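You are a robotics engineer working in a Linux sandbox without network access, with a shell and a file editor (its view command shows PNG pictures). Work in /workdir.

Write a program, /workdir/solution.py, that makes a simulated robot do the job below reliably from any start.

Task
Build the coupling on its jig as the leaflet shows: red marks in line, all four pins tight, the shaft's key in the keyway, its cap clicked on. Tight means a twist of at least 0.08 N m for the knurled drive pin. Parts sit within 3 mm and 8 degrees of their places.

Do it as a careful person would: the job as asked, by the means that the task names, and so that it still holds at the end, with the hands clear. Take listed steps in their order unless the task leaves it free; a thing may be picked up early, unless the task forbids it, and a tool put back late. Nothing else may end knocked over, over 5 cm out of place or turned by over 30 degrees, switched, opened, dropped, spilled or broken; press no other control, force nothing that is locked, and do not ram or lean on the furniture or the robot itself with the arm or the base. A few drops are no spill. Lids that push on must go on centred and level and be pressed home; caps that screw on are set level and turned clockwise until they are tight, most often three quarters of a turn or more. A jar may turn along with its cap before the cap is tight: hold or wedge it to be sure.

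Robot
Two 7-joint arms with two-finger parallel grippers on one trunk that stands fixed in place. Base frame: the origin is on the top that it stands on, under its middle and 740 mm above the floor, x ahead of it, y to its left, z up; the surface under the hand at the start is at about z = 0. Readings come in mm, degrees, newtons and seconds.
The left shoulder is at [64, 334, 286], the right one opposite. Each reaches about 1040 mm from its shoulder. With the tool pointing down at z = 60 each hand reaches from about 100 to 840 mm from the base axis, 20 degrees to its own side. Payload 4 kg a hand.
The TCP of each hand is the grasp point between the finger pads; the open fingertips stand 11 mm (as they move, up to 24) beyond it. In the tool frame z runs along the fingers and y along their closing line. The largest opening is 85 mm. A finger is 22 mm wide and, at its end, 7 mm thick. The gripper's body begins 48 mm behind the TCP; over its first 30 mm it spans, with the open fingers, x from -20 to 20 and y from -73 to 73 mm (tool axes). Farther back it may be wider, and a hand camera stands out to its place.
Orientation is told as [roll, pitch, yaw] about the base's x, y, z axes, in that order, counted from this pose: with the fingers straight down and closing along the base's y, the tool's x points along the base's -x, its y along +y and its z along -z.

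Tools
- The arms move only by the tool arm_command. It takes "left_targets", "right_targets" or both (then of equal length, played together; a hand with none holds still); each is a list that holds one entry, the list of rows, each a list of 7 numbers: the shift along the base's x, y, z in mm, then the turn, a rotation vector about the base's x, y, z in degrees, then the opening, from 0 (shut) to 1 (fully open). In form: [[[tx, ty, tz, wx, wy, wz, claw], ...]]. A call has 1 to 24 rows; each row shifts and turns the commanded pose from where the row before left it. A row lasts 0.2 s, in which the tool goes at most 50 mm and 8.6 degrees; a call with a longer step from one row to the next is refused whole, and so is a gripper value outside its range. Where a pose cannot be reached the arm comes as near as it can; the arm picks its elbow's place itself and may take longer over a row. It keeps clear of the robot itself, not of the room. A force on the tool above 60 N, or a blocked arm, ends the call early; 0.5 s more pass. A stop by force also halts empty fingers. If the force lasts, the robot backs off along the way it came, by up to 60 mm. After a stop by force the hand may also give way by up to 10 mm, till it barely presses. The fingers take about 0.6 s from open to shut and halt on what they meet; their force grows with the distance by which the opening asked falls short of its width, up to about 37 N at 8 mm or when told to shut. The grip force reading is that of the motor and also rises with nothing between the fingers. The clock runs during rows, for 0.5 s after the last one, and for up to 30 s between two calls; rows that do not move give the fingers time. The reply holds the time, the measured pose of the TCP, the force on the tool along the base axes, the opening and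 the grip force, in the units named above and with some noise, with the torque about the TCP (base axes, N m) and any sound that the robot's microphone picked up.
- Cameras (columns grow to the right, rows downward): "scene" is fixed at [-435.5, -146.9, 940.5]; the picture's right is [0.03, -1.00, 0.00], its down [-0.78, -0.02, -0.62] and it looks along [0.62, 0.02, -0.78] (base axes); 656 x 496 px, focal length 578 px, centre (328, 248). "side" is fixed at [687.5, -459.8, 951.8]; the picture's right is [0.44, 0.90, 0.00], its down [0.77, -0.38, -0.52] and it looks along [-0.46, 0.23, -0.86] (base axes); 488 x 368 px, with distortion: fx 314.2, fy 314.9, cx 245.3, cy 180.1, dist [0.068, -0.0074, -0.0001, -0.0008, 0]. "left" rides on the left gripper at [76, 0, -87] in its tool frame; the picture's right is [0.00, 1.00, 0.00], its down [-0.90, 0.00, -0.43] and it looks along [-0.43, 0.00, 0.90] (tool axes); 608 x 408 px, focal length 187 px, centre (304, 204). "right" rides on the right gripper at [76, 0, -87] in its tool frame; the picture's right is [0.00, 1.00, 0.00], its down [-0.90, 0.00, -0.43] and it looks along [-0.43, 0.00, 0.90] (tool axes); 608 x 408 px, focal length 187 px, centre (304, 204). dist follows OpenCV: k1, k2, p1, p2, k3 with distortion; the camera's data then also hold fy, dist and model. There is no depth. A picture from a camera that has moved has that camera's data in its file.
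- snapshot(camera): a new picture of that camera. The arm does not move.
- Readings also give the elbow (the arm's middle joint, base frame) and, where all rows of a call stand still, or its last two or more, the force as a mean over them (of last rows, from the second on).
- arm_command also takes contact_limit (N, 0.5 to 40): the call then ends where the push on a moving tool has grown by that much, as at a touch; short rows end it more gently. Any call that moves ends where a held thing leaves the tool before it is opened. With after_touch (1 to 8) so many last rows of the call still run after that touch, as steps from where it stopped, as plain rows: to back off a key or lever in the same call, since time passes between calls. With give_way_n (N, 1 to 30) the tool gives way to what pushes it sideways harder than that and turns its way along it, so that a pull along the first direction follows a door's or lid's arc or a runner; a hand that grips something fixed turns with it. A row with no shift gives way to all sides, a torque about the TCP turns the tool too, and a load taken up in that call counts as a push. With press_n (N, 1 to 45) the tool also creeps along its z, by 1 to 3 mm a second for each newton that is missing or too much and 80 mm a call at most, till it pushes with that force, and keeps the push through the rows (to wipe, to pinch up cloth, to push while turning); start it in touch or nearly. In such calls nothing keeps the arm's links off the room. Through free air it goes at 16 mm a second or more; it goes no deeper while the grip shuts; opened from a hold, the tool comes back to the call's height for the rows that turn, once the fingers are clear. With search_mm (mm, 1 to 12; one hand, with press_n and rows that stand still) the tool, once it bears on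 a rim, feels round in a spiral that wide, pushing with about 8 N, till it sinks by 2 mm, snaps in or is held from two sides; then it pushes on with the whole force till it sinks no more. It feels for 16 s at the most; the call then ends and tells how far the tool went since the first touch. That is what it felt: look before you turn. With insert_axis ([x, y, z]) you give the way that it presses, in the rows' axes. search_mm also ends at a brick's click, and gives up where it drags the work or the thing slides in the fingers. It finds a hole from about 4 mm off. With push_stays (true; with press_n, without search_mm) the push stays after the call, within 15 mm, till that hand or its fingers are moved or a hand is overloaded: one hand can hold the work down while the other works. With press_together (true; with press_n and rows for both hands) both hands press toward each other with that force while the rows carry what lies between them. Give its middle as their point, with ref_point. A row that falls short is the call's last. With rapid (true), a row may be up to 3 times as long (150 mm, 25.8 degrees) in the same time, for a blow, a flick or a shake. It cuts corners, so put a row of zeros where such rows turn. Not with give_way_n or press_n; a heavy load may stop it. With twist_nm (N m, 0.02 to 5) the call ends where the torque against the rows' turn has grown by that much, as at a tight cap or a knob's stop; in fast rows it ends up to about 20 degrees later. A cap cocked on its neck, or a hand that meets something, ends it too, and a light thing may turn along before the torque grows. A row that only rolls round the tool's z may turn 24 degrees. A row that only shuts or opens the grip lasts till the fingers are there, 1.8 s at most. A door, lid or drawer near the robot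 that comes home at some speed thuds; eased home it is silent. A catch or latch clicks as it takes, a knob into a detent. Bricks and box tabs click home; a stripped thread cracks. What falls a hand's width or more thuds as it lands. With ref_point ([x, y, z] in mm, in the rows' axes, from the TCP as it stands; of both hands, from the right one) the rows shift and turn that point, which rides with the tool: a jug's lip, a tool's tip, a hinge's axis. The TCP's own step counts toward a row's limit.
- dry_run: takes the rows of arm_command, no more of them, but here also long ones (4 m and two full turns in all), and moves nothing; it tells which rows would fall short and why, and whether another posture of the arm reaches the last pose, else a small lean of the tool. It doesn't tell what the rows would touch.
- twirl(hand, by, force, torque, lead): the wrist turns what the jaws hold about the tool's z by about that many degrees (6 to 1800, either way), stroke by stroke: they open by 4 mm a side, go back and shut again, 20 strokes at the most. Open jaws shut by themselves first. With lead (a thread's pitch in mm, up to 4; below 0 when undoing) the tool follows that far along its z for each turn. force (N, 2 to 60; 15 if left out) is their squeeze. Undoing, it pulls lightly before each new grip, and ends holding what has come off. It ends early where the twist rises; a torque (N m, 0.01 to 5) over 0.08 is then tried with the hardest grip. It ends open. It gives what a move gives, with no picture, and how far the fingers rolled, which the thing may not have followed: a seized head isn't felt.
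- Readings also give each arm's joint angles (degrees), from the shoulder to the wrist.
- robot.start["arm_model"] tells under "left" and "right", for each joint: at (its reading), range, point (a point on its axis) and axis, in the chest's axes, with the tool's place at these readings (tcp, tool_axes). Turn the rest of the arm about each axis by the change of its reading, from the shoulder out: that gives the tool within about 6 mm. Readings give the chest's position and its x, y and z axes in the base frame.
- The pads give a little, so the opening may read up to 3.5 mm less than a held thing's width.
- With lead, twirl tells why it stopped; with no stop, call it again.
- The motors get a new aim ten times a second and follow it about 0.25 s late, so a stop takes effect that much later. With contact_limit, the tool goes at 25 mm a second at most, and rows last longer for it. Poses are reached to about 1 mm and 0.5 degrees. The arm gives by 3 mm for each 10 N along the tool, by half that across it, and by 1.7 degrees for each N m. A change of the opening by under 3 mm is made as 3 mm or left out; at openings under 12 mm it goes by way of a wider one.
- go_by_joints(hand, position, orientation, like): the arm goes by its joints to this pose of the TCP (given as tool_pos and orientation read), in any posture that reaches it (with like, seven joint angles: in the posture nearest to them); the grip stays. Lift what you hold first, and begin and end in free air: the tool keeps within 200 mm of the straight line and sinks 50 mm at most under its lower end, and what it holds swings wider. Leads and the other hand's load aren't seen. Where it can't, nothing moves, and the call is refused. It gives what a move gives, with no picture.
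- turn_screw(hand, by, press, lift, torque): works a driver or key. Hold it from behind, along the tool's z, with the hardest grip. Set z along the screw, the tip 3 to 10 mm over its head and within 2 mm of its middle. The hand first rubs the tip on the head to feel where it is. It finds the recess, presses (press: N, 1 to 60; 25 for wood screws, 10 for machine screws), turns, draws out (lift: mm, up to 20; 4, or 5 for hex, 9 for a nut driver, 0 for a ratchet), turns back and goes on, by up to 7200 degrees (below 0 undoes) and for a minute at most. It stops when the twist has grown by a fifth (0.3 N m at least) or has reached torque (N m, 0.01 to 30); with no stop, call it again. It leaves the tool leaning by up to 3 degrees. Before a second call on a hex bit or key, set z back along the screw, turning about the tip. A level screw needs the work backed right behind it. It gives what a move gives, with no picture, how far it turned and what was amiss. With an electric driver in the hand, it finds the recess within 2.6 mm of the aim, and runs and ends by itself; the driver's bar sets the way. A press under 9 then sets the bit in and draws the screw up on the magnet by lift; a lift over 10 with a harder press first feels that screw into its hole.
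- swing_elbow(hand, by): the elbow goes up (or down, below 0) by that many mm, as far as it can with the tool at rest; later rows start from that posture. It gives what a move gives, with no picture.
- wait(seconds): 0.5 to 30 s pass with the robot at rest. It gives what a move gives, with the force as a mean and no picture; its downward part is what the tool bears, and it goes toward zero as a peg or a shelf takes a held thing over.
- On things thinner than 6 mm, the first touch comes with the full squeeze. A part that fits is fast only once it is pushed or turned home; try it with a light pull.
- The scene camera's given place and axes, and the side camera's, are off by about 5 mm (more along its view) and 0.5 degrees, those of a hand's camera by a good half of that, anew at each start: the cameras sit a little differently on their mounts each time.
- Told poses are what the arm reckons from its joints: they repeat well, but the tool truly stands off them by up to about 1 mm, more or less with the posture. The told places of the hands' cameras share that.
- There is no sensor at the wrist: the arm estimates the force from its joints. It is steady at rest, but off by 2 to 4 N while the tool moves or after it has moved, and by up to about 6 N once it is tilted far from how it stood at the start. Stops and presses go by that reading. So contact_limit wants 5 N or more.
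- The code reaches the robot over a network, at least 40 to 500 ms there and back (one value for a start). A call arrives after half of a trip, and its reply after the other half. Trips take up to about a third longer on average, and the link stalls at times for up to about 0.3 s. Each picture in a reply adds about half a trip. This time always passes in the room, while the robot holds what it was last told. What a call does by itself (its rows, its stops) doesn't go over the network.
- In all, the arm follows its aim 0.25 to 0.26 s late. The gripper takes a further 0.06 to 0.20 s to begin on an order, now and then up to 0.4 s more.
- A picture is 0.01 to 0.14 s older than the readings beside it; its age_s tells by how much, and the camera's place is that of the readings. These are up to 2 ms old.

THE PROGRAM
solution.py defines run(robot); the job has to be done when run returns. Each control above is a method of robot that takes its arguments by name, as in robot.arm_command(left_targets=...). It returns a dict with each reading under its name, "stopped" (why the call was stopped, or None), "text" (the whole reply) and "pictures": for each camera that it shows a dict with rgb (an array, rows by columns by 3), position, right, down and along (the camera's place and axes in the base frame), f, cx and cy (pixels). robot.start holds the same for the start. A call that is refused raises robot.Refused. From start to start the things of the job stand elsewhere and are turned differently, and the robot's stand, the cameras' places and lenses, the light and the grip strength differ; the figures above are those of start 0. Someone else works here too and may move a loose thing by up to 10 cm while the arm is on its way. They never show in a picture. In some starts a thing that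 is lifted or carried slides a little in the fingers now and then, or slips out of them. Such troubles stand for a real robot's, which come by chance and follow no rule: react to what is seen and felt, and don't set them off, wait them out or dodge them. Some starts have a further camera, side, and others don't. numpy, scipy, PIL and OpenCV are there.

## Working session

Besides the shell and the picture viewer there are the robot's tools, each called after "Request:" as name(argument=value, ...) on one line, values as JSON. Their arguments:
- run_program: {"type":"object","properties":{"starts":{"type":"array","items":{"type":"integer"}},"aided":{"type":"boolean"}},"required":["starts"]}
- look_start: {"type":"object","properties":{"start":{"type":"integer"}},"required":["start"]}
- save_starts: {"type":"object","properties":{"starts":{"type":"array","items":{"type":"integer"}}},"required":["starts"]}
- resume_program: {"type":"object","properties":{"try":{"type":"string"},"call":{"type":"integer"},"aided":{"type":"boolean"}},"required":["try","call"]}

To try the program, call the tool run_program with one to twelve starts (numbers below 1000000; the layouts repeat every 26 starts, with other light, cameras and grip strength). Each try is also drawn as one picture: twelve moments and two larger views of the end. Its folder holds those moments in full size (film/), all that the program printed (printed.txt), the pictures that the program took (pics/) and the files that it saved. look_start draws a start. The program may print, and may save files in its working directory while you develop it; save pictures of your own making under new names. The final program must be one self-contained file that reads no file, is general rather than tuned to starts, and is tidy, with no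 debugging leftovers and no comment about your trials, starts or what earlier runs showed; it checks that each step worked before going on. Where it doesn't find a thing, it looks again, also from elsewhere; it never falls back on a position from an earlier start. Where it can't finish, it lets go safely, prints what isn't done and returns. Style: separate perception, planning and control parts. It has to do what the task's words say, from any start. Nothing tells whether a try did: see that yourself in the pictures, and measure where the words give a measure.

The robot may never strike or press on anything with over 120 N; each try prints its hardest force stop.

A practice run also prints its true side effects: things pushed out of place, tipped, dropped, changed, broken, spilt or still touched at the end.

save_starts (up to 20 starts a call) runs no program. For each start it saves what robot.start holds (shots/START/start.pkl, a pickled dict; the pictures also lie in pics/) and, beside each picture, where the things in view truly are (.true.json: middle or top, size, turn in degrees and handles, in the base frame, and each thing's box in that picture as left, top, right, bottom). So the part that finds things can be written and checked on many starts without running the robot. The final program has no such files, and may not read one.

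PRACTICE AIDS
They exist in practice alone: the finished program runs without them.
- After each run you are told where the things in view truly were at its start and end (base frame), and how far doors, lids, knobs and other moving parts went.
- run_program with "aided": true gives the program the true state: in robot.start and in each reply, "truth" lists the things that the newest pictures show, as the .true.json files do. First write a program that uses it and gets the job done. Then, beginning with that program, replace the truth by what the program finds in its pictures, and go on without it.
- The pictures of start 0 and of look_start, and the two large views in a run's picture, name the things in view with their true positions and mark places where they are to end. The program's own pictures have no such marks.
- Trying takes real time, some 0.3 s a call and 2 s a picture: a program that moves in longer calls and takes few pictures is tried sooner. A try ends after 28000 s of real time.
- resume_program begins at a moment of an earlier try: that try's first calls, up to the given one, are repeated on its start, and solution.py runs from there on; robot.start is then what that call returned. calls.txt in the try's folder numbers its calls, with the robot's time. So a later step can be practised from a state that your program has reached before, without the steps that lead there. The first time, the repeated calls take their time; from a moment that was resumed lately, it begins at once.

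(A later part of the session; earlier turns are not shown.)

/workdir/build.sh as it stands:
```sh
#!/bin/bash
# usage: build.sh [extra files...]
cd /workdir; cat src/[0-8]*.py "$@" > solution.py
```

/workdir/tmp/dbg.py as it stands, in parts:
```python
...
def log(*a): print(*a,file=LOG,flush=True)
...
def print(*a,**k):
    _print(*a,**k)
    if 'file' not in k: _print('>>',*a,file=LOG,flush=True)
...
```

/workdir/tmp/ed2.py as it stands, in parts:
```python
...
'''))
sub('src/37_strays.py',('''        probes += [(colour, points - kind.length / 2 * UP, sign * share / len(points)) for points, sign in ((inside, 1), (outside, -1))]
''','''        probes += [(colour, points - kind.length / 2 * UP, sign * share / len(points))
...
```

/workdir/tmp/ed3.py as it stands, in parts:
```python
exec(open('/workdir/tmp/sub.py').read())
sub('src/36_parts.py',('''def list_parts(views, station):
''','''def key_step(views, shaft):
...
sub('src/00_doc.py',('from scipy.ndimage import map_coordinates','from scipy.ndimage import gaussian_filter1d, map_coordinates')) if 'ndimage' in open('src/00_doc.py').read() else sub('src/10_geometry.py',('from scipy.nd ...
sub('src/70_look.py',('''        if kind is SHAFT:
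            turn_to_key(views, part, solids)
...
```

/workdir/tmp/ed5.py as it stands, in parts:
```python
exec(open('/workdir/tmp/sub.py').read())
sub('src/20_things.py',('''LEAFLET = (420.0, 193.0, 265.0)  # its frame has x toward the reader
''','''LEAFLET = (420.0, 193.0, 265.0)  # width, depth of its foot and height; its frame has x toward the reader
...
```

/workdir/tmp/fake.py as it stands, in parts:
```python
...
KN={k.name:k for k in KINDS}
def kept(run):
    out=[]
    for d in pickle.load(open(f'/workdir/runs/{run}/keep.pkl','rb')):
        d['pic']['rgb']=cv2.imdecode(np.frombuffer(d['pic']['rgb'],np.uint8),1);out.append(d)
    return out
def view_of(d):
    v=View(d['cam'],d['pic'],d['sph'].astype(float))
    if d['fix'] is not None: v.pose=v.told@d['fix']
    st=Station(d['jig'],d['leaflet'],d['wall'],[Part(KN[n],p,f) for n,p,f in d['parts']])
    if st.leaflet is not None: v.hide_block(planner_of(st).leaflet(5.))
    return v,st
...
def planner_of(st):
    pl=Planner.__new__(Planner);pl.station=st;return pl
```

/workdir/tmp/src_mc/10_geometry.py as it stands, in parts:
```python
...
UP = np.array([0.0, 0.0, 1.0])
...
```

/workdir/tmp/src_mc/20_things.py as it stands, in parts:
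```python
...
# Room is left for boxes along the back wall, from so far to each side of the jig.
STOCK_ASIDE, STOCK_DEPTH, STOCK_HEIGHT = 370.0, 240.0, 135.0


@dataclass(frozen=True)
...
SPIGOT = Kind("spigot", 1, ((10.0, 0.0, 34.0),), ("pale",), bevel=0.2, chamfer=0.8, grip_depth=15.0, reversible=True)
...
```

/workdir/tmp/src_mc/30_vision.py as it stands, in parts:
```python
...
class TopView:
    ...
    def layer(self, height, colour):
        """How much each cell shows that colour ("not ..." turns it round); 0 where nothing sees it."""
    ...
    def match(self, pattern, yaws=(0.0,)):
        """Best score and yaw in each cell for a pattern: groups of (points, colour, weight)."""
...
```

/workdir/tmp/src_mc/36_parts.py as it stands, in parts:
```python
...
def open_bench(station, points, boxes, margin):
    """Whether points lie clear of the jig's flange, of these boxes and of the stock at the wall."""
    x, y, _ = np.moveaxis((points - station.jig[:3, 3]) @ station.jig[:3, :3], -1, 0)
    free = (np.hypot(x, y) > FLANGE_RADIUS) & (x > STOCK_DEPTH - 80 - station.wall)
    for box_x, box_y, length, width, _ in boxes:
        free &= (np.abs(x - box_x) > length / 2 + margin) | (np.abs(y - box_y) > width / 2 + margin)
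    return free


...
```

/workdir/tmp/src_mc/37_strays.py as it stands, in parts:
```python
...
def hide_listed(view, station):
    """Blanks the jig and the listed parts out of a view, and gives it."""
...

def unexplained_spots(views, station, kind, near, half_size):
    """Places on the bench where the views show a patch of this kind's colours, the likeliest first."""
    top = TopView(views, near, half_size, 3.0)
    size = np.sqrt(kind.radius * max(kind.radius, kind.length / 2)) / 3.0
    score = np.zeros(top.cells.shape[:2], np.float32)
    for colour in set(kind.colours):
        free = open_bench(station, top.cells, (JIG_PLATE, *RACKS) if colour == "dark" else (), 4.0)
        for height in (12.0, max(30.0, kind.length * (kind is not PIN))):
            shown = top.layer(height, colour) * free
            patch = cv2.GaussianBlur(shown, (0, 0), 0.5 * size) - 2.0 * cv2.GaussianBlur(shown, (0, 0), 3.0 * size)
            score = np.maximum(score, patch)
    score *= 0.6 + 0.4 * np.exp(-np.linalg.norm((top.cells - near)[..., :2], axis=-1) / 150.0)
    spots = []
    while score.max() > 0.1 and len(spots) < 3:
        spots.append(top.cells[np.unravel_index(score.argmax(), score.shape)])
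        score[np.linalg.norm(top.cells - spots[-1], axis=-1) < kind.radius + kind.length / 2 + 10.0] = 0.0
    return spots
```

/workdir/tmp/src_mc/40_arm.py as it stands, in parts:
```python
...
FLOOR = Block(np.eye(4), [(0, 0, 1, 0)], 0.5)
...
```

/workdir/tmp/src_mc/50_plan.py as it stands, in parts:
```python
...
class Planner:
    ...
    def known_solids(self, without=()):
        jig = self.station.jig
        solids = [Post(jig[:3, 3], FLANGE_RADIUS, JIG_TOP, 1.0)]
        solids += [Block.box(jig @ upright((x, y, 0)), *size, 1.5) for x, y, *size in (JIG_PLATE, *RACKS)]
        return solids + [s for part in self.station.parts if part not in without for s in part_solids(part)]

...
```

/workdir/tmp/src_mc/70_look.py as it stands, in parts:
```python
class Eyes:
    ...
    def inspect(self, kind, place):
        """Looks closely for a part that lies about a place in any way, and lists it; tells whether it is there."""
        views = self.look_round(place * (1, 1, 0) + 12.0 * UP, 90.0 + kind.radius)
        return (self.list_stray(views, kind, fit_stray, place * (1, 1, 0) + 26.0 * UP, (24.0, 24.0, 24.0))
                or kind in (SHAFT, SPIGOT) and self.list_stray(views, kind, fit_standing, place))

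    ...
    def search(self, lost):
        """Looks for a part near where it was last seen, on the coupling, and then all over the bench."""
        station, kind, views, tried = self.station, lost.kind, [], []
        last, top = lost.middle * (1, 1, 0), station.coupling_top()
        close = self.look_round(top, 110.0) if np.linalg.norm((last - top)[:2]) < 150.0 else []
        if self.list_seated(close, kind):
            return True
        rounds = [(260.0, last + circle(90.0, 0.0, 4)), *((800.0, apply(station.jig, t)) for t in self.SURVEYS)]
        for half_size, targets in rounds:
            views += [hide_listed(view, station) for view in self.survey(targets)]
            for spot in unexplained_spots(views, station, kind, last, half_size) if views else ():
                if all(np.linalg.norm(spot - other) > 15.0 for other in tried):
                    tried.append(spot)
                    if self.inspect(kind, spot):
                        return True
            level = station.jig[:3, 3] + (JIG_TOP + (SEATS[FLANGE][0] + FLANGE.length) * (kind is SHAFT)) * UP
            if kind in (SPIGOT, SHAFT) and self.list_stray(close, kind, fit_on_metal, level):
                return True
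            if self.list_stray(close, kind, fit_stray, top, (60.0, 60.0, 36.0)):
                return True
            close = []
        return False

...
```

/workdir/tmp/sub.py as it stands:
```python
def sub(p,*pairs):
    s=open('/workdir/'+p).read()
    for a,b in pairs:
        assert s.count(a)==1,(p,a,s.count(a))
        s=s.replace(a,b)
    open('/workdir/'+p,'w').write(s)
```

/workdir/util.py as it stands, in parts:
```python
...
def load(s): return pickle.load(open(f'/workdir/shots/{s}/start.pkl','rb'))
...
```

```bash
cd /workdir && cat tmp/t66.py tmp/fake.py tmp/dbg.py; cat tmp/mc.py tmp/mc3.py
```

```text
exec(open('/workdir/tmp/stray.py').read())
D=kept('034_start70');K={d['n']:d for d in D}
X=np.array([84,-446,34.]);ims=[]
for n in [n for n in K if 160<n<275]:
    v,st=view_of(K[n]);u=v.project(X[None])[0]
    if 0<u[0]<608 and 0<u[1]<408 and (X-v.pose[:3,3])@v.pose[:3,2]>0:
        sh=v.shows(X[None])[0];print(n,K[n]['cam'],v.pose[:3,3].round(),u.round(),sh)
        if len(ims)<16: im=crop(v,X,26,3)[0];cv2.putText(im,f'{n} {int(sh)}',(2,12),0,.45,(0,255,0));ims.append(im)
while len(ims)%8: ims.append(ims[0]*0)
V=[hide_listed(*view_of(K[n])) for n in K if 169<n<181];print(len(V))
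top=TopView(V,(121,-379,0),260,3.0)
M=np.hstack([cv2.resize(np.uint8(255*top.layer(h,'pale'))[::-1],(312,312)) for h in (12.,34.)]+[cv2.resize(np.uint8(255*top.layer(0.,'bench'))[::-1],(312,312))]*2)
cv2.imwrite('tmp/o.png',np.vstack([np.hstack(ims[i:i+8]) for i in range(0,len(ims),8)]+[np.dstack([M]*3)])[...,::-1])
print([(p.kind.name,p.middle.round(),round(azimuth_of(p.pose[:3,2]))) for p in st.loose(PIN)])
exec(open('/workdir/tmp/lib.py').read())
JIGS=pickle.load(open('/workdir/tmp/jigs.pkl','rb'))
NAMES={'buffer bush':BUSH,'centring spigot':SPIGOT,'bronze spacer':SPACER,'coupling flange':FLANGE,'keyed shaft':SHAFT,'shaft cap':CAP,'knurled drive pin':PIN}
def true_parts(T,n=None):
    out=[]
    for t in T:
        k=NAMES.get(t['name'])
        if not k: continue
        c=np.array(t['centre'],float)
        if t['tilt']>45:
            P=lying_pose(k,c,t['yaw'] if n is None else pickle.load(open('/workdir/tmp/ph.pkl','rb'))[n,tuple(c)],90-t['tilt'])
            if t['tilt']==90:P[2,3]=k.radius
        else: P=upright(c-UP*k.length/2,t['yaw']-90)
        out.append(Part(k,P))
    return out
class Fake:
    class Refused(Exception): pass
    def __init__(s,n):
        s.start=load(n);s.r=dict(s.start);s.m={k:ArmModel(s.start,k) for k in SIDES};s.calls=0
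    def set(s,side,q):
        T=s.m[side].forward(q);s.r=dict(s.r)
        s.r[side+'_joint angles']=q.tolist();s.r[side+'_tool_pos']=T[:3,3].tolist();s.r[side+'_orientation']=Rotation.from_matrix(T[:3,:3]@TOOL_DOWN).as_euler('xyz',degrees=True).tolist();s.calls+=1
        return s.r
    def go_by_joints(s,hand,position,orientation,like):
        s.r['time_s']+=1.2+np.abs(np.subtract(like,s.r[hand+'_joint angles'])).max()/20
        return s.set(hand,np.array(like))
def world(n):
    R=Fake(n);st=Station();st.jig,st.leaflet=JIGS[n];st.wall=528.
    pl=Planner(R.start,st);ar=Arms(R,pl);pl.choose_rest();return R,st,pl,ar
DATA={0:'007',14:'007',3:'008',6:'008',9:'008',17:'008',22:'008',24:'008'}
def data(n):
    out,jig,leaf,wall,fix,T=pickle.load(open(f'/workdir/runs/{DATA[n]}_start{n}/out.pkl','rb'))
    st=Station(jig,leaf,wall);V=[]
    for tag,cam,pic,sph,q in out:
        v=View(cam,pic,sph);v.pose=v.told@fix.get(cam,np.eye(4));v.hide_block(planner_of(st).leaflet(5.));v.tag=tag;V.append(v)
    return st,V,T
def crop(v,X,half=36,scale=4,g=.7):
    u=v.project(np.array([X],float))[0];M=np.array([[1/scale,0,u[0]-half],[0,1/scale,u[1]-half]])
    im=cv2.warpAffine(v.rgb,M,(2*half*scale,2*half*scale),flags=cv2.INTER_CUBIC|cv2.WARP_INVERSE_MAP)
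    return gamma(np.clip(im,0,255),g).copy(),lambda P:(P-(u-half))*scale
def data2(n):
    st,V,T=data(n)
    import os
    f=f'/workdir/tmp/fix{n}.pkl'
    if not os.path.exists(f): pickle.dump({side:calibrate_camera([v for v in V if v.tag=='survey' and v.name==side][:7],st.jig)[0] for side in SIDES},open(f,'wb'))
    F=pickle.load(open(f,'rb'))
    for v in V: v.pose=v.told@F.get(v.name,np.eye(4))
    return st,V,T
KN={k.name:k for k in KINDS}
def kept(run):
    out=[]
    for d in pickle.load(open(f'/workdir/runs/{run}/keep.pkl','rb')):
        d['pic']['rgb']=cv2.imdecode(np.frombuffer(d['pic']['rgb'],np.uint8),1);out.append(d)
    return out
def view_of(d):
    v=View(d['cam'],d['pic'],d['sph'].astype(float))
    if d['fix'] is not None: v.pose=v.told@d['fix']
    st=Station(d['jig'],d['leaflet'],d['wall'],[Part(KN[n],p,f) for n,p,f in d['parts']])
    if st.leaflet is not None: v.hide_block(planner_of(st).leaflet(5.))
    return v,st
def draw(im,v,P,col=(0,255,0),sc=1,closed=True):
    cv2.polylines(im,[np.round(((v.project(np.array(P,float))+.5)*sc-.5)*8).astype(np.int32)],closed,col,1,cv2.LINE_AA,3)

def planner_of(st):
    pl=Planner.__new__(Planner);pl.station=st;return pl

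import pickle, time, traceback, copy, sys
np.set_printoptions(precision=1,suppress=True,linewidth=200)
LOG=open('log.txt','w')
def log(*a): print(*a,file=LOG,flush=True)
def note(*a): print(*a);log(*a)
_call=Arms.call;NC=[0];TRUTH=[[]];KEEP=[]
def _logged(self,control,**a):
    side=a.get('hand') or ('left' if 'left_targets' in a else 'right')
    opt={k:v for k,v in a.items() if k not in('left_targets','right_targets','hand','position','orientation','like')}
    try: r=_call(self,control,**a)
    except self.robot.Refused as e: log('  REFUSED',control,e);raise
    NC[0]+=1;extra=[l[:90] for l in r['text'].split('\n') if l and not l.startswith(('left','right','time_s','chest'))]
    log('  ',NC[0],r['time_s'],sys._getframe(2).f_code.co_name,control[:5],side[0],opt or '',*[r[side+'_'+k] for k in('tool_pos','wrist_force','grip_width')+(('orientation','ft_torque') if 'screw_in' in [sys._getframe(i).f_code.co_name for i in range(1,6)] else ())],extra or '')
    return r
Arms.call=_logged
def _look(self,camera):
    r=self.robot.snapshot(camera=camera);NC[0]+=1;TRUTH[0]=r.get('truth',[])
    v=self.view_of(camera,r['pictures'][camera]);v.n=NC[0];log('  ',NC[0],'look',camera,sys._getframe(1).f_code.co_name)
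    st=self.planner.station
    KEEP.append(dict(n=NC[0],width=self.width(camera),by=sys._getframe(1).f_code.co_name,cam=camera,pic={k:(cv2.imencode('.png',np.ascontiguousarray(x[...,:3]))[1].tobytes() if k=='rgb' else x) for k,x in r['pictures'][camera].items()},fix=self.camera_fix.get(camera),tool=self.pose(camera) if camera in SIDES else None,truth=TRUTH[0],
      sph=self.planner.robot_spheres({s:self.spheres(s) for s in SIDES}).astype(np.float32),jig=st.jig,leaflet=st.leaflet,wall=st.wall,parts=[(p.kind.name,p.pose,p.fitted) for p in st.parts]))
    return v
Arms.look=_look
TN={'bush':'bush','spigot':'spigot','spacer':'spacer','flange':'flange','pin':'drive pin','shaft':'keyed shaft','cap':'cap'}
def true_near(kind,p):
    T=[t for t in TRUTH[0] if TN[kind.name] in t['name'] and 'box' not in t['name']]
    return min(T,key=lambda t:np.linalg.norm(t['centre']-p)) if T else None
def against_truth(p):
    t=true_near(p.kind,p.middle)
    return f"err {(p.middle-t['centre']).round(1)} tilt {round(p.tilt)}/{t['tilt']}"+(f" yaw {round(wrap(t['yaw']-90-azimuth_of(p.pose[:3,0])))}" if p.kind.keyed and p.tilt<10 else '') if t else 'no truth'
_see=Eyes.see_coupling;HELD=[None]
def _seec(self,side):
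    r=_see(self,side);t,hold=HELD[0];log('     in hand',against_truth(Part(t.part.kind,self.arms.pose(side)@hold)),'base',r[:2,3],round(azimuth_of(r[:3,0]),1));return r
Eyes.see_coupling=_seec
_gr=Hands.grasp
def _grasp(self,t,g):
    h=_gr(self,t,g);HELD[0]=t,h
    DROP[0]=None
    if RNG[0].random()<INJECT.get(t.part.kind.name,0) and DROPPED[0]<MAXDROPS: DROP[0]=RNG[0].random()**DROPBIAS
    return h
Hands.grasp=_grasp
INJECT={};DROP=[None];RNG=[np.random.default_rng(0)];DROPPED=[0];MAXDROPS=6;DROPBIAS=.5
_ta=Arms._travel_alone
def _travel(self,side,goal,path=None):
    if DROP[0] is None or not len(self.load[side]) or not path: return _ta(self,side,goal,path)
    Q=np.array([self.planner.joints[side],*path]);L=np.r_[0,np.cumsum(np.abs(np.diff(Q,axis=0)).max(1))];x=min(DROP[0]*1.15,1)*L[-1];DROP[0]=None;DROPPED[0]+=1
    for q in [*Q[1:][L[1:]<x],np.array([np.interp(x,L,c) for c in Q.T])]: self._swing(side,q)
    self.set_opening(side,self.width(side)+8);self.call('wait',seconds=1.);self.set_opening(side,0)
    p=Part(HELD[0][0].part.kind,self.pose(side)@HELD[0][1])
    raise Trouble(f'INJECTED drop at {p.middle.round()} tilt {round(p.tilt)} from jig {round(np.linalg.norm((p.middle-self.planner.station.jig[:3,3])[:2]))}')
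Arms._travel_alone=_travel
_fs=fit_stray
def fit_stray(views,kind,place,reach,solids):
    t=time.time();s,p=_fs(views,kind,place,reach,solids);log('     stray',kind.name,'at',place,[v.n for v in views],'sure %.2f'%s,p.middle,against_truth(p),'%.0fs'%(time.time()-t));return s,p
_us=unexplained_spots
def unexplained_spots(*a):
    r=_us(*a);log('     spots',r);return r
def shows_in_seat(views,part,solids,_f=shows_in_seat):
    r=_f(views,part,solids);log('     seat',part.kind.name,'%.2f'%fit_edges(views,part.kind,part.pose,solids,1.0)[0],r,against_truth(part));return r
def refine_part(views,part,solids,_f=refine_part):
    r=_f(views,part,solids)
    if sys._getframe(1).f_code.co_name!='list_parts': log('     refine',part.kind.name,'%.2f'%r,against_truth(part))
    return r
_co=Hands.carry_out
def _carry(self,t,*a):
    lean=lambda T:round(np.degrees(np.arctan2(T[2,0],-T[2,2])))
    log('TRANSFER',t.part.kind.name,t.part.middle,t.pick.side,'stage' if t.seat.on_bench else '',lean(t.pick.poses[0]),lean(t.place.poses[0]),t.width,t.opening,round(t.cost,1),t.pick.joints,t.place.joints)
    return _co(self,t,*a)
Hands.carry_out=_carry
_att=Job.attempt
def _attempt(self,name,*a):
    log('STEP',name,'after call',NC[0]);st=self.station
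    pickle.dump(dict(left=len(self.steps),station=(st.jig,st.leaflet,st.wall,[(p.kind.name,p.pose,p.fitted) for p in st.parts],st.surveyed),fix=self.arms.camera_fix,seen=self.eyes.jig_as_seen,rest=self.planner.rest,resting=self.arms.resting,opening=self.arms.opening,
       start={k:({c:{'position':p['position']} for c,p in v.items()} if k=='pictures' else v) for k,v in self.start.items() if k!='truth'}),open('state_%d.pkl'%NC[0],'wb'))
    return _att(self,name,*a)
Job.attempt=_attempt
_print=print
def print(*a,**k):
    _print(*a,**k)
    if 'file' not in k: _print('>>',*a,file=LOG,flush=True)
def note(*a): print(*a)
RESUME=None
def run(robot):
    RNG[0]=np.random.default_rng(int(robot.start['pictures']['scene']['rgb'].sum()))
    try:
        if RESUME:
            import base64
            S=pickle.loads(base64.b64decode(RESUME[1]));now=robot.start;robot.start=S['start'];job=Job(robot);robot.start=now;st=job.station;NC[0]=RESUME[0]
            st.jig,st.leaflet,st.wall,P,st.surveyed=S['station'];st.parts=[Part([k for k in KINDS if k.name==n][0],p,f) for n,p,f in P]
            job.arms.camera_fix,job.eyes.jig_as_seen,job.planner.rest,job.arms.resting,job.arms.opening=S['fix'],S['seen'],S['rest'],S['resting'],S['opening']
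            job.steps=job.steps[-S['left']:];job.start=S['start'];job.arms.call('wait',seconds=0.5)
        else: job=Job(robot);job.start=dict(robot.start)
        job.run()
    except Exception: print(traceback.format_exc())
    pickle.dump(KEEP,open('keep.pkl','wb'))
exec(open('/workdir/tmp/fake.py').read())
import re
TJ={}
for r in sorted(glob.glob('runs/0[23]*_start*')):
    S=sorted(glob.glob(r+'/state_*.pkl'),key=lambda f:int(re.findall(r'state_(\d+)',f)[0]))
    if len(S)>2:
        s=pickle.load(open(S[2],'rb'))
        if s['station'][0] is not None: TJ[int(r.split('start')[1])%26]=s['station'][0]
for n in TJ:
    if n in JIGS: JIGS[n]=(TJ[n],JIGS[n][1])
ORDER=[BUSH]*4+[SPIGOT,SPACER,FLANGE]+[PIN]*4+[SHAFT,CAP]
def scene(seed):
    rng=np.random.default_rng(seed);n=rng.choice(sorted(JIGS));k=rng.choice([0,1,2,3,4,4,7,8,9,10,11,11,12])
    R,st,pl,ar=world(n);st.parts=true_parts(truth(n),n);st.surveyed=True;tp=TransferPlanner(pl);pl.joints=dict(pl.rest)
    st.parts=[p for p in st.parts if p.at_rest]
    for kind in ORDER[:k]:
        L=st.loose(kind);p=L[rng.integers(len(L))] if L else None
        if p is None: p=Part(kind,np.eye(4));st.parts.append(p)
        p.pose,p.fitted=seat_on(st.jig,kind,st.free_places(kind)[0]).pose,True
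    kind=ORDER[k];L=st.loose(kind)
    if not L: return None
    part=L[rng.integers(len(L))];st.parts=[p for p in st.parts if p.kind is not kind or p.fitted or p is part or 1]
    S=pl.known_solids([part])+[pl.leaflet(0.)]+[Post(m.base,47,330,0) for m in pl.models.values()]+[Post((0,0),52,50,0)]
    def gap(P):
        c=apply(P,np.vstack([circle(r,z,12) for r,a,b in kind.profile for z in np.linspace(a,b,4)]));return least_gap(S,c[None],np.zeros(len(c)))[0]+1.5
    home=part.middle*(1,1,0)
    for _ in range(100):
        c=home+rng.random()*(st.jig[:3,3]-home)+rng.normal(0,35,3)*(1,1,0);h=rng.uniform(0,360);P=lying_pose(kind,c+kind.radius*UP,h)
        if gap(P)>0: break
    stop='free'
    for _ in range(int(rng.exponential(35))):
        Q=shifted(P,direction(np.float64(h+90)))
        if gap(Q)<=0: stop='contact';break
        P=Q
    part.pose=P;return n,k,st,pl,tp,part,stop
def chain(st,tp,part):
    kind=part.kind;seat=seat_on(st.jig,kind,st.free_places(kind)[0]);out=''
    for _ in range(6):
        x=tp.choose([part],seat,lambda p:p.at_rest) or tp.clearing(part)
        if not x: return out+'NONE'
        out+=x.side[0] if x.part is part else 'C';x.part.pose=x.end
        if not x.seat.on_bench: return out
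    return out+'LOOP'
if __name__=='__main__':
    for seed in range(int(sys.argv[1]),int(sys.argv[2])):
        t=time.time();s=scene(seed)
        if not s: continue
        n,k,st,pl,tp,part,stop=s;j=apply(np.linalg.inv(st.jig),[part.middle])[0][:2].round()
        print(seed,'layout',n,part.kind.name,stop,part.middle[:2].round(),'jig',j,chain(st,tp,part),'%.0fs'%(time.time()-t),flush=True)
exec(open('/workdir/tmp/mc2.py').read())
def body(part):
    k=part.kind;return apply(part.pose,np.vstack([circle(r,z,12) for r,a,b in k.profile for z in np.linspace(a,b,max(3,int((b-a)/3)))]))
def rakes(part,heights=(2.5,6.,12.)):
    B=body(part);k=part.kind;out={}
    for along in np.linspace(6,k.length-6,max(2,int(k.length/15))):
        for tip in heights:
            if tip>k.radius+0.45*k.radius_at(along): continue
            for h in np.arange(0,360,15.):
                c=part.point(along);u=direction(h);w=np.cross(UP,u)
                near=B[np.abs((B-c)@u)<16]@w;width=near.max()-near.min();c=c+((near.max()+near.min())/2-c@w)*w
                if width>75: continue
                for lean in (0,20,-20,35,-35,50,-50,62,72):
                    P=pad_poses(c*(1,1,0)+(tip+5)*UP,5.,2*k.radius,[h],lean)[0];out.setdefault(int(np.ceil((width+5)/8)*8),[]).append(P)
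    return out
for seed in SEEDS:
    t=time.time();n,k,st,pl,tp,part,stop=scene(seed);S=pl.bench_solids([part]);res=[]
    R=rakes(part)
    for side in SIDES:
        c=0
        for w,P in R.items():
            P=np.array(P);c+=len(pl.reach(side,np.stack([backed_off(P,40.),backed_off(P,15.),P],1),[hand_spheres(w)]*3,S,limit=5))
        res.append(c)
    G=grid(np.arange(0,360,15.),[0,20,-20,35,-35,50,-50,62,72]);top=[]
    for along in np.linspace(5,part.kind.length-5,3):
        for lean in set(G[:,1]): top.append(pad_poses(part.point(along)+(part.kind.radius_at(along)+1)*UP,1.,0.,np.arange(0,360,15.),lean))
    P=np.vstack(top);r2=[len(pl.reach(side,np.stack([backed_off(P,40.),backed_off(P,15.),P],1),[hand_spheres(0)]*3,S,limit=5)) for side in SIDES]
    print(seed,part.kind.name,'rake',res,'top',r2,'%.0fs'%(time.time()-t),flush=True)
```

```bash
cd /workdir && ./build.sh && cat tmp/stray.py | head -30; cat tmp/lib.py; python tmp/t66.py
```

```text
exec(open('/workdir/tmp/fake.py').read())
def overlay(views,part,count=6,half=30,scale=3):
    ims=[]
    for v in views[:count]:
        px=v.lens[0,0]/np.linalg.norm(part.middle-v.pose[:3,3]);h=int(px*(np.hypot(part.kind.radius,part.kind.length/2)+8));sc=max(1,round(90/h))
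        im,f=crop(v,part.middle,h,sc,.8);pts,_=outline(part.kind,apply(np.linalg.inv(part.pose),[v.pose[:3,3]])[0])
        for u in f(v.project(apply(part.pose,pts))): cv2.circle(im,tuple(np.round(u).astype(int)),1 if sc>2 else 0,(0,255,0),-1)
        ims.append(cv2.resize(im,(170,170),interpolation=cv2.INTER_AREA))
    while len(ims)<count: ims.append(ims[0]*0)
    return np.hstack(ims)
import sys,glob,time; sys.path.insert(0,'/workdir')
from util import *
for _f in sorted(glob.glob('/workdir/src/[0-8]*.py')): exec(compile(open(_f).read(),_f,'exec'))
np.set_printoptions(precision=2,suppress=True,linewidth=170)
161 right [ 247. -471.  115.] [393. 195.] True
169 right [ 260. -480.   84.] [393. 211.] True
171 right [ 329. -375.  295.] [341. 213.] True
173 right [ 168. -471.  315.] [321. 108.] True
175 right [  92. -489.  292.] [314. 189.] True
178 left [ 135. -246.  313.] [302.   3.] True
182 right [ 419. -380.  172.] [397. 292.] False
184 right [ 300. -280.  198.] [119. 271.] True
190 right [ 308. -425.  197.] [606.  85.] True
195 left [ 319. -249.  195.] [453. 312.] False
198 left [ 244. -178.  197.] [188. 328.] False
208 right [ 443. -399.  172.] [446. 288.] True
211 right [ 336. -271.  197.] [ 90. 278.] True
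219 right [ 320. -475.  315.] [487.  88.] True
221 right [ 525. -291.  315.] [534. 237.] True
223 right [335. -55. 315.] [345. 325.] True
225 right [ 716. -457.  314.] [357. 361.] False
227 right [ 523. -656.  315.] [481. 283.] True
231 left [ 93. 116. 314.] [ 54. 268.] False
233 left [  1. -74. 313.] [ 60. 223.] False
239 right [ 393. -565.  315.] [122. 204.] True
241 right [ 516. -415.  315.] [ 60. 207.] True
243 right [ 675. -281.  316.] [186. 344.] False
247 right [ 727. -651.  314.] [354. 370.] False
249 right [ 566. -813.  315.] [455. 331.] False
253 left [128. 208. 313.] [ 41. 401.] False
259 left [  33. -197.  313.] [143.  62.] False
271 left [ 346. -301.  314.] [522. 120.] True
273 left [ 504. -135.  314.] [497. 285.] True
4
[('pin', array([ 532., -315.,    8.]), 173), ('pin', array([ 446., -365.,    8.]), -37), ('pin', array([ 333., -529.,    8.]), -34), ('pin', array([ 602., -892.,    8.]), 75)]
```

View /workdir/tmp/o.png

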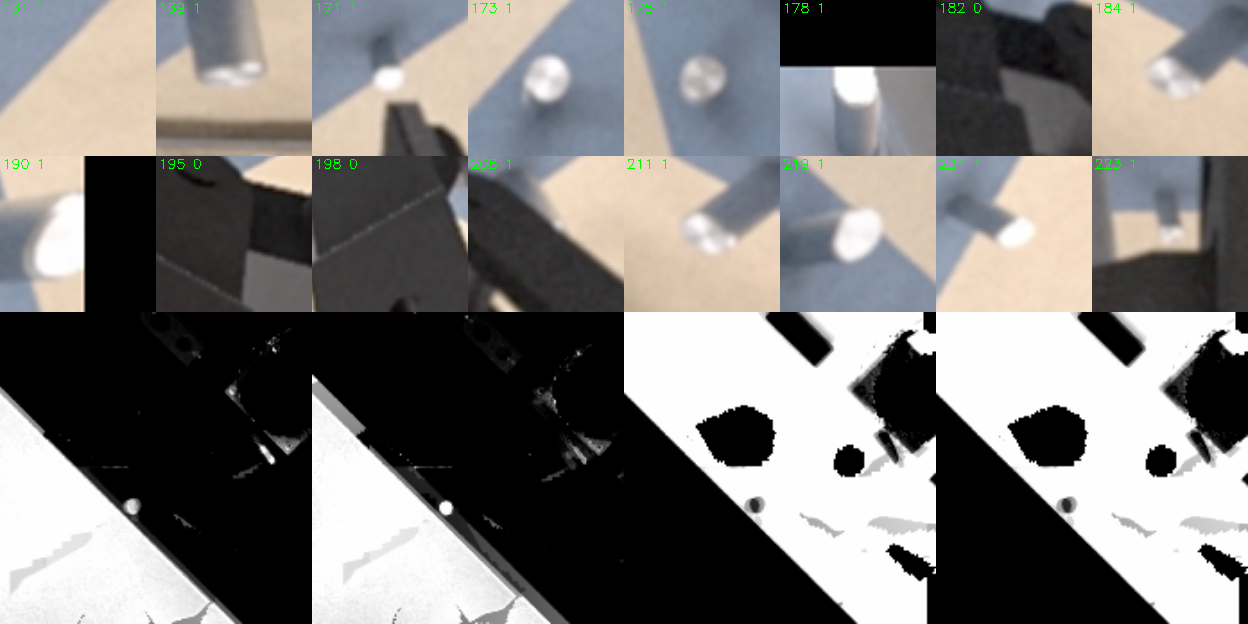

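```bash
cd /workdir && cat tmp/sub.py; grep -h -A3 "spots" runs/03[1-4]_*/log.txt | grep -v "go_by\|look" | cut -c1-200 | head -60; grep -c spots runs/0[23]*/log.txt | grep -v ":0"
```

```text
def sub(p,*pairs):
    s=open('/workdir/'+p).read()
    for a,b in pairs:
        assert s.count(a)==1,(p,a,s.count(a))
        s=s.replace(a,b)
    open('/workdir/'+p,'w').write(s)
     spots [array([ 279.5, -118.1,    0. ])]
--
     spots [array([ 54.4, 107.4,   0. ])]
--
     spots [array([102.7, 159.9,   0. ]), array([-140.3,  426.9,    0. ]), array([195.7, 318.9,   0. ])]
--
     spots [array([278.7, -79. ,   0. ]), array([  80.7, -160. ,    0. ]), array([ 248.7, -184. ,    0. ])]
--
     spots [array([187.7,   5.1,   0. ]), array([238.7, 254.1,   0. ]), array([ 187.7, -258.9,    0. ])]
--
     spots [array([209.7,  74.6,   0. ]), array([164.7, 359.6,   0. ]), array([-66.3, 359.6,   0. ])]
--
     spots [array([286. ,  11.3,   0. ]), array([217. , 266.3,   0. ]), array([ 181. , -252.7,    0. ])]
--
     spots [array([283.6,  18.7,   0. ]), array([235.6, 285.7,   0. ]), array([  79.6, -164.3,    0. ])]
--
     spots [array([160.2, -21. ,   0. ]), array([151.2,  15. ,   0. ]), array([ 151.2, -207. ,    0. ])]
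--
     spots [array([362.2,  -3.8,   0. ]), array([ 497.2, -132.8,    0. ]), array([ 548.2, -129.8,    0. ])]
--
     spots [array([421.4, 103.2,   0. ]), array([151.4,  16.2,   0. ]), array([250.4, 148.2,   0. ])]
--
     spots [array([556.4, 580.2,   0. ]), array([556.4, 796.2,   0. ]), array([559.4, 541.2,   0. ])]
--
     spots [array([559.4, 580.2,   0. ]), array([562.4, 517.2,   0. ]), array([559.4, 478.2,   0. ])]
>> The spigot was not found.
>> put in the spigot: no spigot is in sight
--
     spots [array([212.4, -21.3,   0. ]), array([389.4, -33.3,   0. ]), array([293.4,  71.7,   0. ])]
--
     spots [array([318.4, -48.7,   0. ]), array([ 165.4, -222.7,    0. ]), array([447.4, -66.7,   0. ])]
--
     spots [array([188.4, -65.4,   0. ]), array([ -84.6, -308.4,    0. ]), array([ 95.4, 195.6,   0. ])]
--
     spots [array([ 515.6, -313.4,    0. ]), array([ 341.6, -343.4,    0. ]), array([ 506.6, -478.4,    0. ])]
--
     spots [array([ 247.5, -116.1,    0. ])]
--
     spots [array([314.9,   5.7,   0. ])]
--
     spots [array([251.3, -63.5,   0. ])]
--
     spots [array([ 190.2, -110.3,    0. ])]
--
     spots [array([ 261.7, -375.5,    0. ]), array([ 201.7, -285.5,    0. ]), array([ 198.7, -504.5,    0. ])]
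--
     spots [array([ 205.6, -354.9,    0. ]), array([ 343.6, -342.9,    0. ]), array([ 370.6, -384.9,    0. ])]
--
     spots [array([ 208.6, -299. ,    0. ])]
--
     spots [array([ 209.6, -290.1,    0. ])]
--
     spots [array([ 212.6, -290.5,    0. ])]
--
     spots [array([ 209.3, -290.5,    0. ])]
--
     spots [array([ 209.7, -290.2,    0. ])]
--
     spots [array([ 209.7, -290.2,    0. ])]
--
runs/020_start11/log.txt:14
runs/020_start12/log.txt:7
runs/020_start13/log.txt:14
runs/020_start9/log.txt:7
runs/023_start11/log.txt:1
runs/023_start17/log.txt:1
runs/024_start17/log.txt:1
runs/024_start24/log.txt:2
runs/024_start25/log.txt:1
runs/024_start3/log.txt:13
runs/024_start6/log.txt:1
runs/025_start27/log.txt:5
runs/025_start3/log.txt:11
runs/025_start30/log.txt:13
runs/025_start34/log.txt:18
runs/025_start38/log.txt:5
runs/025_start42/log.txt:4
runs/026_start27/log.txt:16
runs/026_start30/log.txt:5
runs/026_start31/log.txt:3
runs/026_start35/log.txt:4
runs/026_start38/log.txt:1
runs/026_start46/log.txt:2
runs/030_start29/log.txt:3
runs/030_start33/log.txt:1
runs/030_start43/log.txt:2
runs/031_start54/log.txt:2
runs/031_start73/log.txt:6
runs/032_start53/log.txt:7
runs/032_start55/log.txt:1
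runs/032_start57/log.txt:1
runs/032_start65/log.txt:3
runs/033_start56/log.txt:2
runs/033_start64/log.txt:1
runs/033_start67/log.txt:9
runs/033_start68/log.txt:1
runs/034_start69/log.txt:1
runs/034_start70/log.txt:24
runs/034_start74/log.txt:6
runs/034_start76/log.txt:5
```

```bash
cd /workdir && cp -r src tmp/src_034 && cat > tmp/t68.py <<'EOF'
exec(open('/workdir/tmp/fake.py').read())
import re
CASES=[]
for r in sorted(glob.glob('runs/02[4-9]_start*')+glob.glob('runs/03*_start*')):
    try: L=open(r+'/log.txt').read().split('\n')
    except: continue
    for i,l in enumerate(L):
        if not l.startswith('     spots'): continue
        ns=[];j=i-1
        while j>0 and ('look' in L[j] or 'go_by' in L[j]):
            m=re.match(r'\s+(\d+) look \w+ look_from',L[j])
            if m: ns.append(int(m.group(1)))
            j-=1
        if L[j].startswith('     stray') or L[j].startswith('     spots'): continue
        for k in range(i+1,min(i+150,len(L))):
            if L[k].startswith('>>'): break
            m=re.match(r'\s+stray (\w+) at .*sure ([\d.]+) \[([^\]]*)\]',L[k])
            if m and float(m.group(2))>=0.2:
                CASES.append((r[5:],sorted(ns),m.group(1),np.array(m.group(3).split(),float)));break
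CASES.append(('034_start70',[171,173,175,178],'spigot',np.array([84,-446,17.])))
CASES.append(('034_start76',None,'pin',np.array([283,274,10.])))
out=[];last=None
for run,ns,kind,X in CASES:
    if ns is None: continue
    if last!=run:
        try: K={d['n']:d for d in kept(run)};last=run
        except Exception as e: continue
    ns=[n for n in ns if n in K and K[n]['pic']['position'][2]>270]
    if not ns: continue
    out.append((run,[K[n] for n in ns],kind,X))
pickle.dump(out,open('tmp/spotcases.pkl','wb'));print(len(out))
EOF
python tmp/t68.py
cat > tmp/t69.py <<'EOF'
exec(open('/workdir/tmp/fake.py').read())
import inspect
for run,D,kind,X in pickle.load(open('tmp/spotcases.pkl','rb')):
    V=[];
    for d in D:
        v,st=view_of(d);V.append(hide_listed(v,st))
    near=(X+[25,-20,0])*(1,1,0)
    a=(V,st,KN[kind],near,260.)+(([],) if 'tried' in inspect.signature(unexplained_spots).parameters else ())
    S=unexplained_spots(*a);d=[round(np.linalg.norm((s-X)[:2])) for s in S]
    print(run,kind,X.round(),d,'' if d and d[0]<30 else 'LATE' if d and min(d)<30 else 'MISS')
EOF
python tmp/t69.py > tmp/t69_old.txt; cat tmp/t69_old.txt | grep -c .; grep "LATE\|MISS" tmp/t69_old.txt
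```

```text
79
79
025_start42 pin [ 283. -448.    9.] [251, 16, 119] LATE
026_start35 bush [ 285. -262.   69.] [] MISS
026_start46 spacer [213.  99.  72.] [] MISS
034_start70 spigot [  84. -446.   17.] [240, 255, 277] MISS
```

```bash
cd /workdir && cat > tmp/e1.py <<'EOF'
exec(open('/workdir/tmp/sub.py').read())
sub('src/37_strays.py',
('''def unexplained_spots(views, station, kind, near, half_size):
    """Places on the bench where the views show a patch of this kind's colours, the likeliest first."""''',
'''def unexplained_spots(views, station, kind, near, half_size, tried):
    """Untried places on the bench where the views show a patch of this kind's colours and size, the likeliest first."""'''),
('''    score = np.zeros(top.cells.shape[:2], np.float32)
    for colour in set(kind.colours):''',
'''    too_wide = cv2.getStructuringElement(cv2.MORPH_ELLIPSE, (2 * int(kind.radius / 3.0) + 9,) * 2)
    score = np.zeros(top.cells.shape[:2], np.float32)
    for colour in set(kind.colours):'''),
('''            shown = top.layer(height, colour) * free
''','''            shown = cv2.morphologyEx(top.layer(height, colour), cv2.MORPH_TOPHAT, too_wide) * free
'''),
('''    spots = []
    while score.max() > 0.1 and len(spots) < 3:
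        spots.append(top.cells[np.unravel_index(score.argmax(), score.shape)])
        score[np.linalg.norm(top.cells - spots[-1], axis=-1) < kind.radius + kind.length / 2 + 10.0] = 0.0
    return spots
''','''    spots = []
    while score.max() > 0.1 and len(spots) < 4:
        spot = top.cells[np.unravel_index(score.argmax(), score.shape)]
        score[np.linalg.norm(top.cells - spot, axis=-1) < kind.radius + kind.length / 2 + 10.0] = 0.0
        if all(np.linalg.norm(spot - other) > 15.0 for other in tried):
            spots.append(spot)
    return spots
'''))
sub('src/70_look.py',
('''            for spot in unexplained_spots(views, station, kind, last, half_size) if views else ():
                if all(np.linalg.norm(spot - other) > 15.0 for other in tried):
                    tried.append(spot)
                    if self.inspect(kind, spot):
                        return True
''','''            for spot in unexplained_spots(views, station, kind, last, half_size, tried) if views else ():
                tried.append(spot)
                if self.inspect(kind, spot):
                    return True
'''))
sub('src/36_parts.py',
('''(x > STOCK_DEPTH - 80 - station.wall)
''','''(x > STOCK_DEPTH - 80 - station.wall) & (np.abs(y) < WORK_ASIDE)
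'''))
sub('src/20_things.py',
('''STOCK_ASIDE, STOCK_DEPTH, STOCK_HEIGHT = 370.0, 240.0, 135.0
''','''STOCK_ASIDE, STOCK_DEPTH, STOCK_HEIGHT = 370.0, 240.0, 135.0
WORK_ASIDE = 560.0  # farther to the sides the bench holds other people's things
'''))
EOF
python tmp/e1.py; python tmp/t69.py > tmp/t69_new.txt; grep "LATE\|MISS" tmp/t69_new.txt; grep start70 tmp/t69_new.txt; awk '{print NF}' tmp/t69_old.txt | sort | uniq -c;  awk '{print NF}' tmp/t69_new.txt | sort | uniq -c
```

```text
026_start35 bush [ 285. -262.   69.] [] MISS
026_start46 spacer [213.  99.  72.] [] MISS
034_start70 spigot [  84. -446.   17.] [1, 240, 325, 255] 
      2 10
     12 6
     21 7
     28 8
     16 9
     16 10
     12 6
     20 7
      5 8
     26 9
```

```bash
cd /workdir && cat > tmp/t70.py <<'EOF'
exec(open('/workdir/tmp/fake.py').read())
K={d['n']:d for d in kept('034_start70')}
for ns in ([184,211,173,175],[169,184,211,190],[171,173,175,178]):
    V=[view_of(K[n])[0] for n in ns];st=view_of(K[184])[1]
    S=planner_of(st).known_solids()+[FLOOR];X=np.array([85,-445,0.])
    for f,a in((fit_stray,(X+26*UP,(24.,24.,24.))),(fit_standing,(X,))):
        s,p=f(V,SPIGOT,*a,S);print(ns,f.__name__,round(s,2),p.middle,round(p.tilt))
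EOF
python tmp/t70.py; cat src/35_edges.py | sed -n 1,143p
```

```text
[184, 211, 173, 175] fit_stray 0.17 [  84.78 -447.91   40.07] 8
[184, 211, 173, 175] fit_standing 0.44 [  83.92 -446.42   17.  ] 0
[169, 184, 211, 190] fit_stray 0.1 [  94.82 -459.1    34.22] 13
[169, 184, 211, 190] fit_standing 0.03 [  38.12 -401.07   17.  ] 0
[171, 173, 175, 178] fit_stray 0.3 [  83.55 -447.84   49.27] 9
[171, 173, 175, 178] fit_standing 0.48 [  83.78 -445.53   17.  ] 0


def outline(kind, eye):
    """Points and tangents, in the thing's frame, of the rims and silhouettes that an eye sees of it."""
    points, tangents, profile = [], [], kind.looks or kind.profile
    rims = [(r - kind.bevel, z, 0, 0) for r, z0, z1 in profile for z in (z0 + kind.chamfer, z1 - kind.chamfer)]
    for radius, z, x, y in rims + list(kind.mouths):
        count = int(np.clip(3 * radius, 20, 110))
        points.append(circle(radius, z, count, (x, y)))
        tangents.append(np.cross(UP, circle(1.0, 0.0, count)))
    distance = np.hypot(*eye[:2])
    for radius, z0, z1 in profile:
        if distance > radius + 1.0:
            aside = np.degrees(np.arccos(radius / distance)) * np.array([-1, 1])
            feet = (radius - kind.bevel / 2) * direction(azimuth_of(eye) + aside)
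            seen_length = (z1 - z0) * distance / np.hypot(distance, eye[2] - (z0 + z1) / 2)
            heights = np.linspace(z0, z1, int(min(seen_length / 2.0, 9.0)) + 2)[1:-1]
            points.append((feet[:, None] + heights[:, None] * UP).reshape(-1, 3))
            tangents.append(np.broadcast_to(UP, points[-1].shape))
    points, tangents = np.vstack(points), np.vstack(tangents)
    rays = sight_lines(points, eye)
    seen = np.ones(len(points), bool)
    for radius, z0, z1 in profile:
        within = np.hypot(rays[..., 0], rays[..., 1]) < radius - kind.bevel - 0.1
        seen &= ~(within & (np.abs(rays[..., 2] - (z0 + z1) / 2) < (z1 - z0) / 2 - kind.chamfer - 0.05)).any(-1)
    return points[seen], tangents[seen]


def sight_lines(points, eye):
    return points[:, None] + np.geomspace(0.4, 110.0, 30)[:, None] * unit(eye - points)[:, None]


class Edges:
    """The edges that a thing should show in one view, and where the picture has them."""

    def __init__(self, view, kind, pose, solids):
        self.view = view
        eye = view.pose[:3, 3]
        points, tangents = outline(kind, apply(np.linalg.inv(pose), [eye])[0])
        places = apply(pose, points)
        seen = view.shows(places)
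        for solid in solids:
            seen &= (solid.gap(sight_lines(places, eye)[:, 16:]) > 0).all(-1)
        self.points = points[seen]
        along = view.project(apply(pose, self.points + 0.1 * tangents[seen])) - self.pixels(pose)
        self.normals = unit(along)[:, ::-1] * [1, -1]
        self.found, self.weights = self.pixels(pose), np.zeros(len(self.points))

    def pixels(self, pose, camera=None):
        return self.view.project(apply(pose, self.points), camera)

    def _contrast(self, pixels):
        ahead, behind = (cv2.remap(self.view.rgb, *np.moveaxis(np.float32(pixels + half * self.normals), -1, 0),
                                   cv2.INTER_CUBIC) for half in (0.5, -0.5))
        return np.linalg.norm(ahead - behind, axis=-1)

    def strength(self, poses):
        """For each pose, how much contrast the picture has across the edges."""
        return np.tanh(self._contrast(self.pixels(poses)) / 30.0).sum(-1)

    def measure(self, pose, reach):
        """Finds the strongest edge within so many pixels of each point."""
        offsets = np.arange(-reach, reach + 0.01, 0.125)
        pixels = self.pixels(pose) + offsets[:, None, None] * self.normals
        contrast = self._contrast(pixels)
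        best = contrast.argmax(0)
        self.found = pixels[best, np.arange(len(best))]
        self.weights = np.clip(contrast.max(0) / 30.0, 0.0, 1.0) * (best > 0) * (best < len(offsets) - 1)

    def misses(self, pose, camera=None):
        return ((self.pixels(pose, camera) - self.found) * self.normals).sum(-1) * self.weights


def slid(pose, moves, frame):
    """The pose shifted and turned by each move (x, y, yaw) in the xy plane of a frame."""
    moves = np.asarray(moves, float)
    return frame @ upright(moves * [1, 1, 0], moves[..., 2]) @ np.linalg.inv(frame) @ pose


def offset_pose(numbers):
    """The pose for a shift (mm) and a rotation vector (degrees)."""
    return make_pose(numbers[..., :3], Rotation.from_rotvec(numbers[..., 3:6], degrees=True).as_matrix())


def edges_in(views, kind, pose, solids):
    return [edges for edges in (Edges(view, kind, pose, solids) for view in views) if len(edges.points) > 10]


def polish(views, kind, pose, solids, frame, freedoms, reaches=(2.0, 1.5, 1.25), stiffness=0.01):
    """Moves a thing by some of a frame's six freedoms until its edges lie on the nearest ones in the pictures.

    Gives the share of them that do, and the pose."""
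    def moved(numbers):
        return frame @ offset_pose(numbers @ np.eye(6)[freedoms]) @ np.linalg.inv(frame) @ pose

    for reach in reaches:
        edges = edges_in(views, kind, pose, solids)
        if not edges:
            return 0.0, pose
        for e in edges:
            e.measure(pose, reach)
        pose = moved(least_squares(lambda n: np.concatenate([e.misses(moved(n)) for e in edges] + [stiffness * n]),
                                   np.zeros(len(freedoms)), loss="cauchy", f_scale=0.4, ftol=1e-4).x)
    return np.concatenate([(np.abs(e.misses(pose)) < 0.5) & (e.weights > 0.3) for e in edges]).mean(), pose


def fit_edges(views, kind, pose, solids, spread=4.0, turn=0.0, frame=None):
    """Searches a plane, the level one unless a frame is given, for the place where a thing's edges show."""
    frame = upright(Part(kind, pose).middle) if frame is None else frame
    edges = edges_in(views, kind, pose, solids)
    if not edges:
        return 0.0, pose
    shifts = np.linspace(-spread, spread, 2 * int(spread) + 1)
    poses = slid(pose, grid(shifts, shifts, np.linspace(-turn, turn, 2 * int(turn / 2.5) + 1)), frame)
    pose = poses[np.argmax(sum(e.strength(poses) for e in edges))]
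    return polish(views, kind, pose, solids, frame, [0, 1, 5] if turn else [0, 1])


CAMERA_DOUBT = np.array([0.02, 0.02, 0.02, 0.4, 0.4, 0.4])  # pixels of misfit for each mm and degree


def calibrate_camera(views, jig):
    """How a hand camera sits off its told place, from views of the jig. Gives that, the jig and the misfit."""
    pivot = upright(jig[:3, 3])
    poses = [fit_edges([view], JIG, jig, [], 18.0, 3.0)[1] for view in views]
    numbers = np.zeros(9)
    for reach in (1.5, 2.0, 1.5):
        edges = [Edges(view, JIG, pose, []) for view, pose in zip(views, poses)]
        edges = [(e, pose) for e, pose in zip(edges, poses) if len(e.points) > 10]
        for e, pose in edges:
            e.measure(pose, reach)

        def misses(n):
            return np.concatenate([e.misses(slid(jig, n[6:], pivot), e.view.told @ offset_pose(n)) for e, _ in edges]
                                  + [np.tile(n[:6] * CAMERA_DOUBT, 100)])

        for scale in (3.0, 0.4):
            numbers = least_squares(misses, numbers, loss="cauchy", f_scale=scale).x
        poses = [slid(jig, numbers[6:], pivot)] * len(views)
        for view in views:
            view.pose = view.told @ offset_pose(numbers)
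    matched = (np.abs(misses(numbers)[:-600]) < 0.6) & (np.concatenate([e.weights for e, _ in edges]) > 0.3)
    return offset_pose(numbers), poses[0], matched.mean()
```

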